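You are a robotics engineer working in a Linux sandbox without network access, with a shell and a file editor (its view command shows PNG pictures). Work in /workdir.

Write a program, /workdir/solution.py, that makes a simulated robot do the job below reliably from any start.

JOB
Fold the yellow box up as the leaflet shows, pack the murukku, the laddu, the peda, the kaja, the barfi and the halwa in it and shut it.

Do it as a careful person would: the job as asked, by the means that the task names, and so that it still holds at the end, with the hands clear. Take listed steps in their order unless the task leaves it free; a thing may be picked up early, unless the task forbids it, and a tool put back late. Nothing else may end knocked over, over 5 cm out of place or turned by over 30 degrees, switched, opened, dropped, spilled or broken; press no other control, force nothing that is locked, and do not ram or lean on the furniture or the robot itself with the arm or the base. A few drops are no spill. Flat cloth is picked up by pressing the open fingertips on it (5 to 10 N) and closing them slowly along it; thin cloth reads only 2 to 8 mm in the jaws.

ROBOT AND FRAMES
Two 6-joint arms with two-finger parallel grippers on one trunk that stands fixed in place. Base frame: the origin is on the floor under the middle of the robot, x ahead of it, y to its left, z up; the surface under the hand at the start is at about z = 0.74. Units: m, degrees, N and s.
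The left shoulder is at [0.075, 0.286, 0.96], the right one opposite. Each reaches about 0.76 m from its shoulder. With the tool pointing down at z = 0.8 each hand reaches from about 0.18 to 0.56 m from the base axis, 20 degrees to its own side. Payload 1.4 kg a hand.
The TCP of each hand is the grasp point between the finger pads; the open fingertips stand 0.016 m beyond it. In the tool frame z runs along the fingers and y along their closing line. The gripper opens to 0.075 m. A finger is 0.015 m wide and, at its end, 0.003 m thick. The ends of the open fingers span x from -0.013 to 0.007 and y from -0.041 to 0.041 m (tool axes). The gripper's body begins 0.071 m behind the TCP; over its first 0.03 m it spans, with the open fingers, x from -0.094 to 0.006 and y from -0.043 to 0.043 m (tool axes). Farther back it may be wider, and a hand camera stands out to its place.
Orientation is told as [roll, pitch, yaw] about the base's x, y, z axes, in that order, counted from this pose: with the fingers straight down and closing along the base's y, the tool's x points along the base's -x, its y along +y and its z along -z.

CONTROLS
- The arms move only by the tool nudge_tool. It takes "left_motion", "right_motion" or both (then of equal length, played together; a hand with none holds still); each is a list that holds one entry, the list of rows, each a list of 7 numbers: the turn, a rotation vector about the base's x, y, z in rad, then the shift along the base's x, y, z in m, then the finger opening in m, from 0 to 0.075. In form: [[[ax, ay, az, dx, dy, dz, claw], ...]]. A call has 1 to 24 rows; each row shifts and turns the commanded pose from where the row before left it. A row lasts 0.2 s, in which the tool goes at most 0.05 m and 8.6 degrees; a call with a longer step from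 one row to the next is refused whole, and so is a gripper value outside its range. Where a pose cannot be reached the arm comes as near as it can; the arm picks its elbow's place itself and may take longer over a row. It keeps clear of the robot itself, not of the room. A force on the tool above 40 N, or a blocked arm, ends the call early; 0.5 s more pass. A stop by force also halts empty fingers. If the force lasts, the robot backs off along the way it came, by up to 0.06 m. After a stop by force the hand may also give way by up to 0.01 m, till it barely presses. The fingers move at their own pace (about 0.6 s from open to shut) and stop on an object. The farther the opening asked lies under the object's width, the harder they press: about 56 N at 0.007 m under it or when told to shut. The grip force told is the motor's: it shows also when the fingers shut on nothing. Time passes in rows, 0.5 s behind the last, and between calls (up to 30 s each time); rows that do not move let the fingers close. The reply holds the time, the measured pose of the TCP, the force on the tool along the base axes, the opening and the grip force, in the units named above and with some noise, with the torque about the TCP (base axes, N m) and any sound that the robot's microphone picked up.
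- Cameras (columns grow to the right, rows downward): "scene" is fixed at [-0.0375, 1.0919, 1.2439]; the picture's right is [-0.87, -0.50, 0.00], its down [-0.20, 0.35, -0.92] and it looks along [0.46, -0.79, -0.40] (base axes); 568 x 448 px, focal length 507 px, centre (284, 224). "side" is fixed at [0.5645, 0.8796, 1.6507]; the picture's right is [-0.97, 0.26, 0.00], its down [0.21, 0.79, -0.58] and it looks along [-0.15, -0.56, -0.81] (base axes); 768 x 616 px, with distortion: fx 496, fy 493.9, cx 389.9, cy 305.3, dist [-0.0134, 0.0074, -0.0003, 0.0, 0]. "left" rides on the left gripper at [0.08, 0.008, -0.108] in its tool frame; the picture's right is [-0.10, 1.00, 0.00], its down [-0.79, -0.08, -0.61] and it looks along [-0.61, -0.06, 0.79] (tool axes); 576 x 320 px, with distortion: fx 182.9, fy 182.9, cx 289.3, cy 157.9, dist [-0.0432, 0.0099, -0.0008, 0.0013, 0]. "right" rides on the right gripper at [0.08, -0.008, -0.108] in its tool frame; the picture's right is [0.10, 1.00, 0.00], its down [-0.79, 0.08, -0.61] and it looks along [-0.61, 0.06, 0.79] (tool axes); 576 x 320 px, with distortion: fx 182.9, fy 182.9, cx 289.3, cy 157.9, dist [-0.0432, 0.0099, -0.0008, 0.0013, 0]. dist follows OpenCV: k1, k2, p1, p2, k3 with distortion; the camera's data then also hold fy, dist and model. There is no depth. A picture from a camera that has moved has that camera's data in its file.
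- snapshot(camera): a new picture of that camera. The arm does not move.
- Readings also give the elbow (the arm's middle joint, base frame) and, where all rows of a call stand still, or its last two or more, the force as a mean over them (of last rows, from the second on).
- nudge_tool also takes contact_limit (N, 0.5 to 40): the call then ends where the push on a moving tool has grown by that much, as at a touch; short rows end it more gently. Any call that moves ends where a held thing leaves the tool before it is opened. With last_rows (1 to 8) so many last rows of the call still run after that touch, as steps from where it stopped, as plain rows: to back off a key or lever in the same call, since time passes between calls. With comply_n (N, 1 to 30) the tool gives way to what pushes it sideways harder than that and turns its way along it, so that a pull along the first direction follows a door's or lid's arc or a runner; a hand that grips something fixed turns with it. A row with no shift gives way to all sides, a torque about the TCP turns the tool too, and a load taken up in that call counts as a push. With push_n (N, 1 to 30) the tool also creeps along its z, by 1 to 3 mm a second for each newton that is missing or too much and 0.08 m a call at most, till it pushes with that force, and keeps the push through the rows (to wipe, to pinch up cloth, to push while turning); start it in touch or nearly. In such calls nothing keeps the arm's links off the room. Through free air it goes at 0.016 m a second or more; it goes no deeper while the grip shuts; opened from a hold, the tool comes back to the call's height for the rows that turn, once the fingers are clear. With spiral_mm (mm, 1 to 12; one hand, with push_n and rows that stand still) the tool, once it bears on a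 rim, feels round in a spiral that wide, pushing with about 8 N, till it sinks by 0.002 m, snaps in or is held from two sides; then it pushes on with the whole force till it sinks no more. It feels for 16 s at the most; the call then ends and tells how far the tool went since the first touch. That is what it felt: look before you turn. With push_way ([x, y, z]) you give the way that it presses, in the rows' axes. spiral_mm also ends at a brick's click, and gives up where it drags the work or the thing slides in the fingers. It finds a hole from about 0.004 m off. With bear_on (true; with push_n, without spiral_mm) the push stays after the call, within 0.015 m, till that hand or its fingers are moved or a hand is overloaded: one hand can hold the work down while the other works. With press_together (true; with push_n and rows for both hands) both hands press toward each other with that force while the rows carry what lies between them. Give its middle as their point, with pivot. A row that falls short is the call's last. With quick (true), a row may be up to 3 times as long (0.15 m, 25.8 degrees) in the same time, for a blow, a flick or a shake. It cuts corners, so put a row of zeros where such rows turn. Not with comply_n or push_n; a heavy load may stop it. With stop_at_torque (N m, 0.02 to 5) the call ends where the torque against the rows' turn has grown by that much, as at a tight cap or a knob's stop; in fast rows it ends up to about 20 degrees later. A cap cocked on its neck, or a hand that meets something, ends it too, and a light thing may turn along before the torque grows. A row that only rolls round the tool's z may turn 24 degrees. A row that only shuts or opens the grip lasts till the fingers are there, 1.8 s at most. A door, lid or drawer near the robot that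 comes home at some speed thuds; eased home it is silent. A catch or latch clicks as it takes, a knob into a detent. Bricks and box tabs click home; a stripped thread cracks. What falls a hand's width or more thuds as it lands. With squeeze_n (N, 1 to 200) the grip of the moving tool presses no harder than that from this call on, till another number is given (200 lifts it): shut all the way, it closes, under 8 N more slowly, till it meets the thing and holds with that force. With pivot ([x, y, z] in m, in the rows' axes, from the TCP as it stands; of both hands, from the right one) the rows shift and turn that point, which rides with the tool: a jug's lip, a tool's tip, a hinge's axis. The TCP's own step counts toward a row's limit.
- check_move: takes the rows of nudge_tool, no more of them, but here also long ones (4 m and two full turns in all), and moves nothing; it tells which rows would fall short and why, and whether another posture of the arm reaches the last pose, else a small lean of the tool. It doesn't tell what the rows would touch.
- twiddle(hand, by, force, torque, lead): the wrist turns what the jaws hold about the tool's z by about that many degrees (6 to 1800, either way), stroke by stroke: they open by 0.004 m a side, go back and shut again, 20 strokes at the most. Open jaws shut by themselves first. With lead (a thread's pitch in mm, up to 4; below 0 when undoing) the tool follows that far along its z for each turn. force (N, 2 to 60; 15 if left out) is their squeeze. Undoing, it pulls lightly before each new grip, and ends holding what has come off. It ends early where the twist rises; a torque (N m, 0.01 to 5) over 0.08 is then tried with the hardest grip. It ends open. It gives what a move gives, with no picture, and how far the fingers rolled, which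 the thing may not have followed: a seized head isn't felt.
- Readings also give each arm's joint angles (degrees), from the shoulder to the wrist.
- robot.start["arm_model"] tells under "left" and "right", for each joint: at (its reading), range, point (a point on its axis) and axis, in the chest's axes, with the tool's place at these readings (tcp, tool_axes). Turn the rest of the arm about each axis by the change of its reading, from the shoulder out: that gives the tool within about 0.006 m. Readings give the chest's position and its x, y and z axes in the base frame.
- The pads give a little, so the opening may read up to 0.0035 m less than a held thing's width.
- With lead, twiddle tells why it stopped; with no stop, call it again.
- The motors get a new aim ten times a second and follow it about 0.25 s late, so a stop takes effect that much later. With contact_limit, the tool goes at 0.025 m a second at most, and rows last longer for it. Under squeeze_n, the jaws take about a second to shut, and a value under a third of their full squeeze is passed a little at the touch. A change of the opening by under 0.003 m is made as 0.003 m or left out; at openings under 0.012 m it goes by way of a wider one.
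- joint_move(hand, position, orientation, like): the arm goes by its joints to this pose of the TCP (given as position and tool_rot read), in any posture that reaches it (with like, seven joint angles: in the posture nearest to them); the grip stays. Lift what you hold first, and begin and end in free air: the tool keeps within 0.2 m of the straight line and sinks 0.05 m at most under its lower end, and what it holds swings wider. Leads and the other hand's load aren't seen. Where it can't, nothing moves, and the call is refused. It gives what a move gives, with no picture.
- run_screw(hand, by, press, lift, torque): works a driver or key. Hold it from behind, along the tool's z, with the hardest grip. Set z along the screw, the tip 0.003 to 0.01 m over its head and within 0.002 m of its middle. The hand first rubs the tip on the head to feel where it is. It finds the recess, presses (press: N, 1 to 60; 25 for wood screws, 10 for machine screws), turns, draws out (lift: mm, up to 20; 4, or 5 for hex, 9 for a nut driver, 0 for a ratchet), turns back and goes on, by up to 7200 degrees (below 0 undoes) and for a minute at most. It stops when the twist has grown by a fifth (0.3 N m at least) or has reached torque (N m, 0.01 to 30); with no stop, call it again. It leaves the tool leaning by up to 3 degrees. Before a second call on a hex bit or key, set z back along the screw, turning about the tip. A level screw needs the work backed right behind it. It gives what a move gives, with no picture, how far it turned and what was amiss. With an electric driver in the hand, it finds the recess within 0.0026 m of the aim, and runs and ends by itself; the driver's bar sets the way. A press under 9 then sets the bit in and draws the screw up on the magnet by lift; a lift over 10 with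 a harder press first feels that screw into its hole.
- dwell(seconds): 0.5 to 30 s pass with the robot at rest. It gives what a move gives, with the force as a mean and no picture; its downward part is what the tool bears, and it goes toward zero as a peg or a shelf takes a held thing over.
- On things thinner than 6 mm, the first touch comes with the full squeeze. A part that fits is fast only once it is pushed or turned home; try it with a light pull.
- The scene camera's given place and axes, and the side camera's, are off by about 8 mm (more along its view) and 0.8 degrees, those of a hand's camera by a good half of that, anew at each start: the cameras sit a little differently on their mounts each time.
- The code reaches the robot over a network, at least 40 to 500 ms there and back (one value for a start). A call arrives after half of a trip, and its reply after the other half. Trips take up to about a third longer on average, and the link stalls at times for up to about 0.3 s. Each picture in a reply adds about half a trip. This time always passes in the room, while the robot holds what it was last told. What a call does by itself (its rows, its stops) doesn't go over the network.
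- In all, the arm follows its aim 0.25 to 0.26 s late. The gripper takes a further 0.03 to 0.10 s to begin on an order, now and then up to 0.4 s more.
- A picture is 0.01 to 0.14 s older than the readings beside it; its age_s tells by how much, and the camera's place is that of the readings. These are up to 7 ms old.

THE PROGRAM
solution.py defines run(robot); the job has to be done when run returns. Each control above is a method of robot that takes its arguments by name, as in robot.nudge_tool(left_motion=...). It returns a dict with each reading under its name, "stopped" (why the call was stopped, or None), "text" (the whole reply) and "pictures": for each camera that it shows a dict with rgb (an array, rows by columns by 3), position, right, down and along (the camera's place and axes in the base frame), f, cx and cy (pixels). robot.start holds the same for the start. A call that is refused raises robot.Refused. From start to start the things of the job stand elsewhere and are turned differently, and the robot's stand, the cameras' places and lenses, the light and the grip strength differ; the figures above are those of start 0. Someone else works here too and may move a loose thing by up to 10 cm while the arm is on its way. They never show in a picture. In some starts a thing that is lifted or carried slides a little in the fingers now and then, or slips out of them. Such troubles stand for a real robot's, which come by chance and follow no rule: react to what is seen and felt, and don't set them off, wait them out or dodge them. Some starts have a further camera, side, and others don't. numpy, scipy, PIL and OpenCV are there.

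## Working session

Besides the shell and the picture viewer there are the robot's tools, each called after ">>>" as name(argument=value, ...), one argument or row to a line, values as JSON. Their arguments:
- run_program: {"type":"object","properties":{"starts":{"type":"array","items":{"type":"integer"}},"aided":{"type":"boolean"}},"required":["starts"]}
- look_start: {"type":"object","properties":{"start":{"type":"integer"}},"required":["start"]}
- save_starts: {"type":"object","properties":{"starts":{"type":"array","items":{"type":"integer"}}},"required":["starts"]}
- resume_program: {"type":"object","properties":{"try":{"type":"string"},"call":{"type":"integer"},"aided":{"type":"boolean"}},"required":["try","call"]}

Start 0 reads:
t: 0.0
left_position: [0.2656, 0.0702, 1.0109]
left_tool_rot: [-0.1, -0.3, -0.5]
left_force: [0.3, 0.4, -0.2]
left_moment: [-0.03, -0.01, 0.0]
left_grip_width: 0.075
left_grasp_force: 0.0
left_joint angles: [42.7, 15.1, 0.0, 80.3, 84.3, 90.1, 42.2]
left_elbow: [0.1251, 0.2399, 1.2149]
right_position: [0.3245, -0.2256, 0.9862]
right_tool_rot: [0.1, 0.0, 0.5]
right_force: [0.6, -0.2, -0.4]
right_moment: [-0.02, 0.0, -0.01]
right_grip_width: 0.075
right_grasp_force: 0.3
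right_joint angles: [13.6, 9.9, 0.0, 92.5, 77.6, 89.9, 13.1]
right_elbow: [0.1231, -0.285, 1.2199]
chest position: [-0.0001, -0.0, 0.9599]
chest axes: [[1.0, 0.0, 0.0], [0.0, 1.0, 0.0], [0.0, 0.0, 1.0]]
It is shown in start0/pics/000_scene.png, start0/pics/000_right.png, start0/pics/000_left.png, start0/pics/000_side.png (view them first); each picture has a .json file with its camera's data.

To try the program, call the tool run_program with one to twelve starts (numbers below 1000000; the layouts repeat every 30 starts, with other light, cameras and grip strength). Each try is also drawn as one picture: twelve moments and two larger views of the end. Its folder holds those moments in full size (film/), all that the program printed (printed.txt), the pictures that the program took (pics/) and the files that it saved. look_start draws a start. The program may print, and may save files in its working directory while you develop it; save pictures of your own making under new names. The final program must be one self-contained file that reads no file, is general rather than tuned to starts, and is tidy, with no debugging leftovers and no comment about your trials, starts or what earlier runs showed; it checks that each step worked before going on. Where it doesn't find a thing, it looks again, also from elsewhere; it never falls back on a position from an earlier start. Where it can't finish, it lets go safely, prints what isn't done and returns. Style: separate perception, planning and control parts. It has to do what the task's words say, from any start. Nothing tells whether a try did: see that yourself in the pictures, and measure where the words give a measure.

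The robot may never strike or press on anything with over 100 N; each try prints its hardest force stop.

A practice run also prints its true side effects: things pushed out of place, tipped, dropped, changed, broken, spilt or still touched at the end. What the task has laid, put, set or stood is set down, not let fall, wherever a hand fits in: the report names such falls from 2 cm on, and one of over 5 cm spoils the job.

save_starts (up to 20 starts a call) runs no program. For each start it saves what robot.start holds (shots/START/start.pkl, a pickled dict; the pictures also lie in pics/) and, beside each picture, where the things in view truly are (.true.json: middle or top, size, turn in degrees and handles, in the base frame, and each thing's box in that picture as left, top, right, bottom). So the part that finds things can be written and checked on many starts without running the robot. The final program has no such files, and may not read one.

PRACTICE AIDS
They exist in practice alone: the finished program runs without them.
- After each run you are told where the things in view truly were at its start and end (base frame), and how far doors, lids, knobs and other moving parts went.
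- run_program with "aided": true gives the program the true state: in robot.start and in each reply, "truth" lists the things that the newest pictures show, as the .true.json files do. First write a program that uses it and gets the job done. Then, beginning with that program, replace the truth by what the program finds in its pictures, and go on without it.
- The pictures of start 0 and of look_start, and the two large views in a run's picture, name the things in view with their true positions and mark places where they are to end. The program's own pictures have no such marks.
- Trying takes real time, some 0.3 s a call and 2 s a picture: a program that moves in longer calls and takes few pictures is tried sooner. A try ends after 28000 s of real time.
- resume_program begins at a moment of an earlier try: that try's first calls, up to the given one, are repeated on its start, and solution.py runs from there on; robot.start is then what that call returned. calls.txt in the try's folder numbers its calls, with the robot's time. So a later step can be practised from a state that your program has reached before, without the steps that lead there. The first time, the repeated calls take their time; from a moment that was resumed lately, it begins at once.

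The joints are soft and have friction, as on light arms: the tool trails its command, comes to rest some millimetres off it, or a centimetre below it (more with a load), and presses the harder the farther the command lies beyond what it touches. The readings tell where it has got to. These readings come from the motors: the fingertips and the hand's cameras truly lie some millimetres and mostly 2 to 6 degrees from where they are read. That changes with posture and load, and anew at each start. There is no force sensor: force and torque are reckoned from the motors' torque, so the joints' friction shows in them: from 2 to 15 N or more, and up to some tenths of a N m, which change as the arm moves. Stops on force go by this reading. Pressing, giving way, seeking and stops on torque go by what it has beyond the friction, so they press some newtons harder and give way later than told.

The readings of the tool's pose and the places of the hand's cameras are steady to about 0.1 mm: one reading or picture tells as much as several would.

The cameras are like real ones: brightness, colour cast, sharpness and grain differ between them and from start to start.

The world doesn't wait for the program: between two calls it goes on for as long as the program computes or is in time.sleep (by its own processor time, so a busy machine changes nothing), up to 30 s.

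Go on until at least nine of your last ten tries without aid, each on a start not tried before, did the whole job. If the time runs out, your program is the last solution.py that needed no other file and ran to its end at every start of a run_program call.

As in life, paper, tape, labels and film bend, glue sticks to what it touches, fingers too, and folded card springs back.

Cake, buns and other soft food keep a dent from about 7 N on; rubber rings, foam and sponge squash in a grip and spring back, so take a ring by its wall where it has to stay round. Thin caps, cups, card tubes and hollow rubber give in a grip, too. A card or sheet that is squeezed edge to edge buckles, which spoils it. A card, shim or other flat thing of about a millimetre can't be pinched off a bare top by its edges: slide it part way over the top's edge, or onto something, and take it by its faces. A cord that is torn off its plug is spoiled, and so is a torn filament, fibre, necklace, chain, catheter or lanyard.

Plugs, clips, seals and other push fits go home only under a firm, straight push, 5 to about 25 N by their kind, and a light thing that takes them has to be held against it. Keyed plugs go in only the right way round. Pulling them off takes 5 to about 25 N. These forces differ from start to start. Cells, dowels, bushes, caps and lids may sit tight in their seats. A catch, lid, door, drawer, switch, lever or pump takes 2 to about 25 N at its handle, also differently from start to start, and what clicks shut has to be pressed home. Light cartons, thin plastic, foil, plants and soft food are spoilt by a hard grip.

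```bash
cd /workdir; ls -laR . | head -50; for f in start0/pics/*.json; do echo $f; cat $f; echo; done; nproc; free -g; python3 -c "import cv2, numpy, scipy; print(cv2.__version__, numpy.__version__, scipy.__version__)"; python3 --version; pip list 2>/dev/null
```

```text
.:
total 16
drwxr-xr-x  4 agent agent 4096 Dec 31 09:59 .
drwxr-xr-x 22 root  root  4096 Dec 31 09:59 ..
drwxr-xr-x  2 agent agent 4096 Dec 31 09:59 pics
drwxr-xr-x  3 agent agent 4096 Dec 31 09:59 start0

./pics:
total 8
drwxr-xr-x 2 agent agent 4096 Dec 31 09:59 .
drwxr-xr-x 4 agent agent 4096 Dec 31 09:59 ..

./start0:
total 12
drwxr-xr-x 3 agent agent 4096 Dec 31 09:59 .
drwxr-xr-x 4 agent agent 4096 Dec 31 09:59 ..
drwxr-xr-x 2 agent agent 4096 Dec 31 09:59 pics

./start0/pics:
total 1492
drwxr-xr-x 2 agent agent   4096 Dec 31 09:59 .
drwxr-xr-x 3 agent agent   4096 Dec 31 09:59 ..
-rw-r--r-- 1 agent agent    274 Jan  1  1970 000_left.json
-rw-r--r-- 1 agent agent 235939 Jan  1  1970 000_left.png
-rw-r--r-- 1 agent agent    277 Jan  1  1970 000_right.json
-rw-r--r-- 1 agent agent 266681 Jan  1  1970 000_right.png
-rw-r--r-- 1 agent agent    200 Jan  1  1970 000_scene.json
-rw-r--r-- 1 agent agent 389220 Jan  1  1970 000_scene.png
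-rw-r--r-- 1 agent agent    273 Jan  1  1970 000_side.json
-rw-r--r-- 1 agent agent 598515 Jan  1  1970 000_side.png
start0/pics/000_left.json
{"position": [0.1839, 0.0786, 1.1173], "right": [0.1076, 0.9942, -0.0], "down": [0.783, -0.0847, 0.6161], "along": [0.6125, -0.0663, -0.7877], "f": 182.9, "cx": 289.3, "cy": 157.9, "fy": 182.9, "dist": [-0.0432, 0.0099, -0.0008, 0.0013, 0], "model": "radial", "age_s": 0.02}
start0/pics/000_right.json
{"position": [0.2453, -0.2353, 1.0935], "right": [-0.1047, 0.9945, 0.0024], "down": [0.7868, 0.0813, 0.6118], "along": [0.6082, 0.066, -0.7911], "f": 182.9, "cx": 289.3, "cy": 157.9, "fy": 182.9, "dist": [-0.0432, 0.0099, -0.0008, 0.0013, 0], "model": "radial", "age_s": 0.043}
start0/pics/000_scene.json
{"position": [-0.0375, 1.0919, 1.2439], "right": [-0.8661, -0.4998, 0.0], "down": [-0.1996, 0.3459, -0.9168], "along": [0.4582, -0.7941, -0.3994], "f": 507.2, "cx": 284.0, "cy": 224.0, "age_s": 0.062}
start0/pics/000_side.json
{"position": [0.5645, 0.8796, 1.6507], "right": [-0.9661, 0.2582, 0.0], "down": [0.2098, 0.785, -0.5829], "along": [-0.1505, -0.5631, -0.8125], "f": 496.0, "cx": 389.9, "cy": 305.3, "fy": 493.9, "dist": [-0.0134, 0.0074, -0.0003, 0.0, 0], "model": "radial", "age_s": 0.106}
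2
               total        used        free      shared  buff/cache   available
Mem:               3           0           3           0           0           3
Swap:              0           0           0
4.12.0 2.3.5 1.16.1
Python 3.13.15
```

View /workdir/start0/pics/000_scene.png

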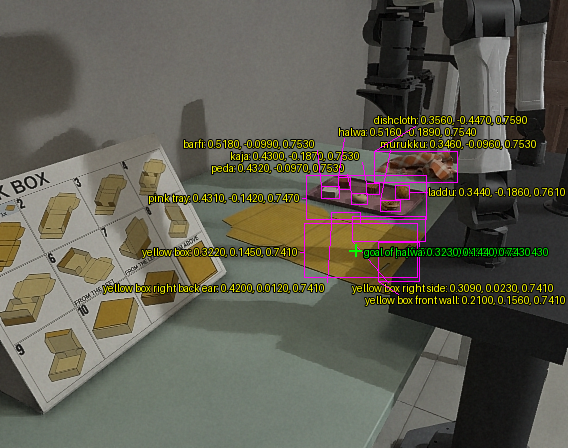

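View /workdir/start0/pics/000_right.png

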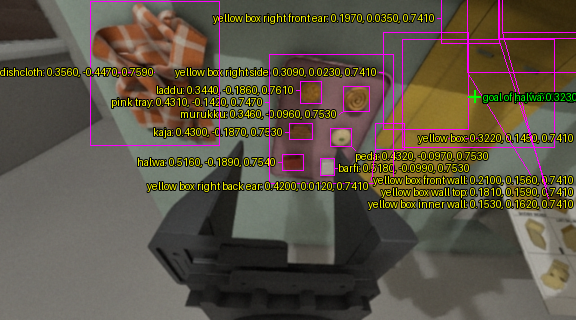

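View /workdir/start0/pics/000_left.png

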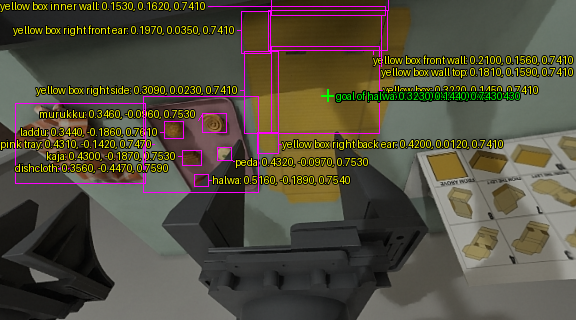

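View /workdir/start0/pics/000_side.png

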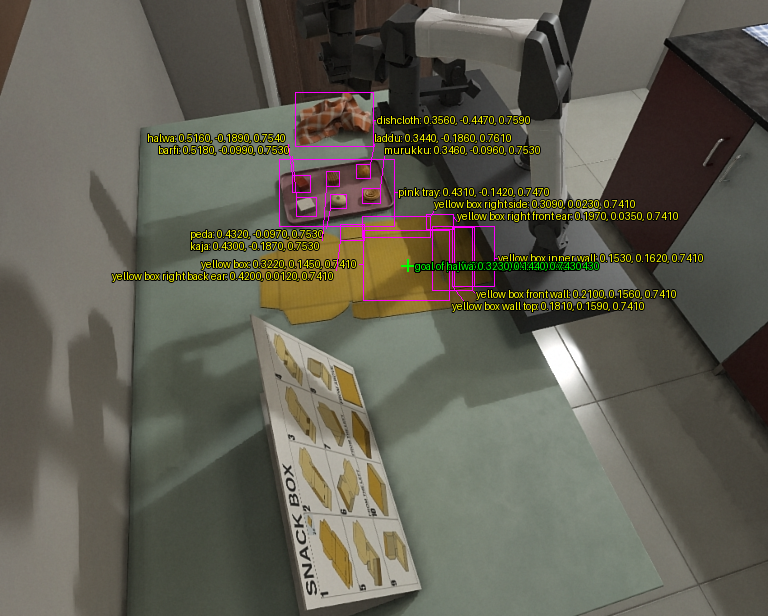

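>>> save_starts(
  starts=[0,1,2,3,4,5,6,7,8,9,10,11,12,13,14,15,16,17,18,19],
)

```text
shots/0: start.pkl, pics/000_scene.true.json, pics/000_right.true.json, pics/000_left.true.json, pics/000_side.true.json
shots/1: start.pkl, pics/000_scene.true.json, pics/000_right.true.json, pics/000_left.true.json, pics/000_side.true.json
shots/2: start.pkl, pics/000_scene.true.json, pics/000_right.true.json, pics/000_left.true.json, pics/000_side.true.json
shots/3: start.pkl, pics/000_scene.true.json, pics/000_right.true.json, pics/000_left.true.json, pics/000_side.true.json
shots/4: start.pkl, pics/000_scene.true.json, pics/000_right.true.json, pics/000_left.true.json, pics/000_side.true.json
shots/5: start.pkl, pics/000_scene.true.json, pics/000_right.true.json, pics/000_left.true.json, pics/000_side.true.json
shots/6: start.pkl, pics/000_scene.true.json, pics/000_right.true.json, pics/000_left.true.json, pics/000_side.true.json
shots/7: start.pkl, pics/000_scene.true.json, pics/000_right.true.json, pics/000_left.true.json, pics/000_side.true.json
shots/8: start.pkl, pics/000_scene.true.json, pics/000_right.true.json, pics/000_left.true.json, pics/000_side.true.json
shots/9: start.pkl, pics/000_scene.true.json, pics/000_right.true.json, pics/000_left.true.json, pics/000_side.true.json
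shots/10: start.pkl, pics/000_scene.true.json, pics/000_right.true.json, pics/000_left.true.json, pics/000_side.true.json
shots/11: start.pkl, pics/000_scene.true.json, pics/000_right.true.json, pics/000_left.true.json, pics/000_side.true.json
shots/12: start.pkl, pics/000_scene.true.json, pics/000_right.true.json, pics/000_left.true.json, pics/000_side.true.json
shots/13: start.pkl, pics/000_scene.true.json, pics/000_right.true.json, pics/000_left.true.json, pics/000_side.true.json
shots/14: start.pkl, pics/000_scene.true.json, pics/000_right.true.json, pics/000_left.true.json, pics/000_side.true.json
shots/15: start.pkl, pics/000_scene.true.json, pics/000_right.true.json, pics/000_left.true.json, pics/000_side.true.json
shots/16: start.pkl, pics/000_scene.true.json, pics/000_right.true.json, pics/000_left.true.json, pics/000_side.true.json
shots/17: start.pkl, pics/000_scene.true.json, pics/000_right.true.json, pics/000_left.true.json, pics/000_side.true.json
shots/18: start.pkl, pics/000_scene.true.json, pics/000_right.true.json, pics/000_left.true.json, pics/000_side.true.json
shots/19: start.pkl, pics/000_scene.true.json, pics/000_right.true.json, pics/000_left.true.json, pics/000_side.true.json
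```

>>> save_starts(
  starts=[20,21,22,23,24,25,26,27,28,29],
)

```text
shots/20: start.pkl, pics/000_scene.true.json, pics/000_right.true.json, pics/000_left.true.json, pics/000_side.true.json
shots/21: start.pkl, pics/000_scene.true.json, pics/000_right.true.json, pics/000_left.true.json, pics/000_side.true.json
shots/22: start.pkl, pics/000_scene.true.json, pics/000_right.true.json, pics/000_left.true.json, pics/000_side.true.json
shots/23: start.pkl, pics/000_scene.true.json, pics/000_right.true.json, pics/000_left.true.json, pics/000_side.true.json
shots/24: start.pkl, pics/000_scene.true.json, pics/000_right.true.json, pics/000_left.true.json, pics/000_side.true.json
shots/25: start.pkl, pics/000_scene.true.json, pics/000_right.true.json, pics/000_left.true.json, pics/000_side.true.json
shots/26: start.pkl, pics/000_scene.true.json, pics/000_right.true.json, pics/000_left.true.json, pics/000_side.true.json
shots/27: start.pkl, pics/000_scene.true.json, pics/000_right.true.json, pics/000_left.true.json, pics/000_side.true.json
shots/28: start.pkl, pics/000_scene.true.json, pics/000_right.true.json, pics/000_left.true.json, pics/000_side.true.json
shots/29: start.pkl, pics/000_scene.true.json, pics/000_right.true.json, pics/000_left.true.json, pics/000_side.true.json
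```

```bash
cd /workdir; ls shots/0 shots/0/pics; cat shots/0/pics/000_side.true.json; echo; python3 -c "
import pickle
d=pickle.load(open('shots/0/start.pkl','rb'))
for k,v in d.items():
    if k=='pictures':
        for c,p in v.items(): print(c,{a:(b if a!='rgb' else b.shape) for a,b in p.items()})
    else: print(k,repr(v))
"
```

```text
shots/0:
pics
start.pkl

shots/0/pics:
000_left.json
000_left.png
000_left.true.json
000_right.json
000_right.png
000_right.true.json
000_scene.json
000_scene.png
000_scene.true.json
000_side.json
000_side.png
000_side.true.json
{"time_s": 0.0, "things": [{"name": "yellow box", "centre": [0.322, 0.145, 0.741], "size": [0.193, 0.173, 0.003], "yaw": -96.0, "tilt": 0, "foot_top_z": [0.74, 0.743], "box": [363, 230, 449, 300]}, {"name": "murukku", "centre": [0.346, -0.096, 0.753], "size": [0.05, 0.05, 0.017], "yaw": -106.0, "tilt": 0, "foot_top_z": [0.744, 0.761], "box": [362, 188, 380, 203]}, {"name": "yellow box inside", "top": [0.323, 0.144, 0.743], "size": [0.166, 0.136], "yaw": -96.0}, {"name": "laddu", "centre": [0.344, -0.186, 0.761], "size": [0.037, 0.037, 0.034], "yaw": -99.0, "tilt": 0, "foot_top_z": [0.744, 0.778], "box": [356, 164, 370, 178]}, {"name": "peda", "centre": [0.432, -0.097, 0.753], "size": [0.042, 0.042, 0.018], "yaw": -92.0, "tilt": 0, "foot_top_z": [0.744, 0.762], "box": [330, 194, 346, 208]}, {"name": "kaja", "centre": [0.43, -0.187, 0.753], "size": [0.038, 0.029, 0.019], "yaw": -85.0, "tilt": 0, "foot_top_z": [0.744, 0.763], "box": [326, 171, 339, 186]}, {"name": "barfi", "centre": [0.518, -0.099, 0.753], "size": [0.04, 0.04, 0.018], "yaw": -78.0, "tilt": 0, "foot_top_z": [0.744, 0.762], "box": [296, 197, 316, 216]}, {"name": "halwa", "centre": [0.516, -0.189, 0.754], "size": [0.044, 0.03, 0.02], "yaw": -71.0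, "tilt": 0, "foot_top_z": [0.744, 0.764], "box": [292, 175, 310, 192]}, {"name": "yellow box right side", "centre": [0.309, 0.023, 0.741], "moves": "turns", "axis": [-0.99, 0.1, 0.0], "pivot": [0.312, 0.049, 0.741], "now": 0.0, "shut_open": [90.0, 0.0], "box": [362, 216, 430, 237]}, {"name": "pink tray", "centre": [0.431, -0.142, 0.747], "size": [0.2, 0.28, 0.014], "yaw": -91.0, "tilt": 0, "foot_top_z": [0.74, 0.754], "box": [279, 159, 394, 226]}, {"name": "yellow box right front ear", "centre": [0.197, 0.035, 0.741], "handles": [[0.175, 0.041, 0.741]], "moves": "turns", "axis": [0.1, 0.99, 0.0], "pivot": [0.226, 0.031, 0.741], "now": -0.0, "shut_open": [90.0, 0.0], "box": [426, 214, 453, 229]}, {"name": "yellow box front wall", "centre": [0.21, 0.156, 0.741], "moves": "turns", "axis": [0.1, 0.99, 0.0], "pivot": [0.235, 0.153, 0.741], "now": -0.0, "shut_open": [90.0, 0.0], "box": [432, 226, 472, 290]}, {"name": "yellow box wall top", "centre": [0.181, 0.159, 0.741], "moves": "turns", "axis": [0.1, 0.99, 0.0], "pivot": [0.185, 0.159, 0.741], "now": -0.0, "shut_open": [90.0, 0.0], "box": [452, 227, 474, 286]}, {"name": "yellow box inner wall", "centre": [0.153, 0.162, 0.741], "handles": [[0.136, 0.164, 0.741]], "moves": "turns", "axis": [0.1, 0.99, 0.0], "pivot": [0.178, 0.159, 0.741], "now": -0.0, "shut_open": [90.0, 0.0], "box": [454, 226, 494, 286]}, {"name": "yellow box right back ear", "centre": [0.42, 0.012, 0.741], "handles": [[0.443, 0.014, 0.741]], "moves": "turns", "axis": [-0.1, -0.99, 0.0], "pivot": [0.392, 0.014, 0.741], "now": 0.0, "shut_open": [90.0, 0.0], "box": [340, 224, 364, 240]}, {"name": "dishcloth", "centre": [0.356, -0.447, 0.759], "corners": [[0.295, -0.516, 0.777], [0.465, -0.524, 0.755], [0.5, -0.372, 0.741], [0.286, -0.363, 0.753]], "top_z": 0.801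, "own_corners": [[0.314, -0.424, 0.741], [0.311, -0.503, 0.747], [0.453, -0.494, 0.742], [0.5, -0.372, 0.741]], "lies_open": 0.27, "box": [295, 92, 373, 146]}]}
stopped None
text 't: 0.0\nleft_position: [0.2656, 0.0702, 1.0109]\nleft_tool_rot: [-0.1, -0.3, -0.5]\nleft_force: [0.3, 0.4, -0.2]\nleft_moment: [-0.03, -0.01, 0.0]\nleft_grip_width: 0.075\nleft_grasp_force: 0.0\nleft_joint angles: [42.7, 15.1, 0.0, 80.3, 84.3, 90.1, 42.2]\nleft_elbow: [0.1251, 0.2399, 1.2149]\nright_position: [0.3245, -0.2256, 0.9862]\nright_tool_rot: [0.1, 0.0, 0.5]\nright_force: [0.6, -0.2, -0.4]\nright_moment: [-0.02, 0.0, -0.01]\nright_grip_width: 0.075\nright_grasp_force: 0.3\nright_joint angles: [13.6, 9.9, 0.0, 92.5, 77.6, 89.9, 13.1]\nright_elbow: [0.1231, -0.285, 1.2199]\nchest position: [-0.0001, -0.0, 0.9599]\nchest axes: [[1.0, 0.0, 0.0], [0.0, 1.0, 0.0], [0.0, 0.0, 1.0]]'
t 0.0
left_position [0.2656, 0.0702, 1.0109]
left_tool_rot [-0.1, -0.3, -0.5]
left_force [0.3, 0.4, -0.2]
left_moment [-0.03, -0.01, 0.0]
left_grip_width 0.075
left_grasp_force 0.0
left_joint angles [42.7, 15.1, 0.0, 80.3, 84.3, 90.1, 42.2]
left_elbow [0.1251, 0.2399, 1.2149]
right_position [0.3245, -0.2256, 0.9862]
right_tool_rot [0.1, 0.0, 0.5]
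right_force [0.6, -0.2, -0.4]
right_moment [-0.02, 0.0, -0.01]
right_grip_width 0.075
right_grasp_force 0.3
right_joint angles [13.6, 9.9, 0.0, 92.5, 77.6, 89.9, 13.1]
right_elbow [0.1231, -0.285, 1.2199]
chest position [-0.0001, -0.0, 0.9599]
chest axes [[1.0, 0.0, 0.0], [0.0, 1.0, 0.0], [0.0, 0.0, 1.0]]
scene {'position': array([-0.0375,  1.0919,  1.2439]), 'right': array([-0.8661, -0.4998,  0.    ]), 'down': array([-0.1996,  0.3459, -0.9168]), 'along': array([ 0.4582, -0.7941, -0.3994]), 'f': 507.2, 'cx': 284.0, 'cy': 224.0, 'age_s': 0.062, 'rgb': (448, 568, 3)}
right {'position': array([ 0.2453, -0.2353,  1.0935]), 'right': array([-0.1047,  0.9945,  0.0024]), 'down': array([0.7868, 0.0813, 0.6118]), 'along': array([ 0.6082,  0.066 , -0.7911]), 'f': 182.9, 'cx': 289.3, 'cy': 157.9, 'fy': 182.9, 'dist': array([-0.0432,  0.0099, -0.0008,  0.0013,  0.    ]), 'model': 'radial', 'age_s': 0.043, 'rgb': (320, 576, 3)}
left {'position': array([0.1839, 0.0786, 1.1173]), 'right': array([ 0.1076,  0.9942, -0.    ]), 'down': array([ 0.783 , -0.0847,  0.6161]), 'along': array([ 0.6125, -0.0663, -0.7877]), 'f': 182.9, 'cx': 289.3, 'cy': 157.9, 'fy': 182.9, 'dist': array([-0.0432,  0.0099, -0.0008,  0.0013,  0.    ]), 'model': 'radial', 'age_s': 0.02, 'rgb': (320, 576, 3)}
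side {'position': array([0.5645, 0.8796, 1.6507]), 'right': array([-0.9661,  0.2582,  0.    ]), 'down': array([ 0.2098,  0.785 , -0.5829]), 'along': array([-0.1505, -0.5631, -0.8125]), 'f': 496.0, 'cx': 389.9, 'cy': 305.3, 'fy': 493.9, 'dist': array([-0.0134,  0.0074, -0.0003,  0.    ,  0.    ]), 'model': 'radial', 'age_s': 0.106, 'rgb': (616, 768, 3)}
arm_model {'left': {'at': [42.74, 15.1, 0.0, 80.3, 84.3, 90.13, 42.2], 'range': [[-148.0, 173.0], [-88.0, 118.0], [0.0, 0.0], [2.0, 175.0], [-88.0, 88.0], [2.0, 178.0], [-118.0, 118.0]], 'point': [[0.06, 0.3, -0.0409], [0.0747, 0.2864, 0.0], [0.0747, 0.2864, 0.0], [0.1252, 0.2397, 0.2549], [0.3084, 0.0704, 0.2916], [0.3378, 0.0433, 0.2178], [0.3089, 0.07, 0.1823]], 'axis': [[0.0, 0.0, -1.0], [0.6787, 0.7344, 0.0], [0.0, 0.0, 0.0], [0.6787, 0.7344, 0.0], [0.6787, 0.7344, 0.0], [0.7344, -0.6787, 0.0052], [-0.0054, 0.0019, 1.0]], 'slides': [False, False, False, False, False, False, False], 'tcp': [0.2656, 0.0702, 0.051], 'tool_axes': [[-0.9999, 0.0095, -0.0054], [0.0095, 1.0, -0.0019], [0.0054, -0.0019, -1.0]]}, 'right': {'at': [13.6, 9.88, 0.0, 92.47, 77.64, 89.94, 13.14], 'range': [[-148.0, 173.0], [-88.0, 118.0], [0.0, 0.0], [2.0, 175.0], [-88.0, 88.0], [2.0, 178.0], [-118.0, 118.0]], 'point': [[0.06, -0.3, -0.0409], [0.0794, -0.2953, 0.0], [0.0794, -0.2953, 0.0], [0.1234, -0.2846, 0.2601], [0.3685, -0.2253, 0.2663], [0.4069, -0.216, 0.1923], [0.3686, -0.2253, 0.157]], 'axis': [[0.0, 0.0, 1.0], [-0.2352, 0.9719, 0.0], [0.0, 0.0, 0.0], [-0.2352, 0.9719, 0.0], [-0.2352, 0.9719, 0.0], [-0.9719, -0.2352, -0.0002], [-0.0001, 0.0011, -1.0]], 'slides': [False, False, False, False, False, False, False], 'tcp': [0.3245, -0.2255, 0.026], 'tool_axes': [[-1.0, -0.0081, 0.0001], [-0.0081, 1.0, 0.0011], [-0.0001, 0.0011, -1.0]]}}
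```

```bash
cd /workdir; mkdir -p tools view; cat > tools/summ.py <<'E'
import pickle,json,glob,os
for s in range(30):
    d=pickle.load(open(f'shots/{s}/start.pkl','rb'))
    th={}
    for f in glob.glob(f'shots/{s}/pics/*.true.json'):
        for t in json.load(open(f))['things']: th[t['name']]=t
    print('---',s,[k for k in d if isinstance(d[k],dict)], d['left_position'],d['right_position'],d['chest position'], d['scene']['position'], d['scene']['rgb'].shape, d['left']['rgb'].shape, d['left']['f'])
    for n,t in th.items():
        if n.startswith('yellow box ') and n!='yellow box inside': continue
        print('   ',n,t.get('centre',t.get('top')),t.get('size'),t.get('yaw'))
E
python3 tools/summ.py
```

```text
Traceback (most recent call last):
  File "/workdir/tools/summ.py", line 7, in <module>
    print('---',s,[k for k in d if isinstance(d[k],dict)], d['left_position'],d['right_position'],d['chest position'], d['scene']['position'], d['scene']['rgb'].shape, d['left']['rgb'].shape, d['left']['f'])
                                                                                                                       ~^^^^^^^^^
KeyError: 'scene'
```

```bash
cd /workdir; python3 -c "
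import pickle,numpy as np,cv2
for cam in ['scene','side','left','right']:
  for part in range(2):
    ims=[]
    for s in range(part*15,part*15+15):
        d=pickle.load(open(f'shots/{s}/start.pkl','rb'))
        im=d[cam]['rgb'] if cam in d else np.zeros((10,10,3),np.uint8)
        im=cv2.resize(im,(480,360) if cam in('scene','side') else (480,270)).copy()
        cv2.putText(im,str(s),(5,25),0,0.8,(255,0,0),2)
        ims.append(im)
    ims.append(ims[0]*0)
    M=np.vstack([np.hstack(ims[i*4:i*4+4]) for i in range(4)])
    cv2.imwrite(f'view/{cam}{part}.png',M[:,:,::-1])
"
```

```text
(no output)
```

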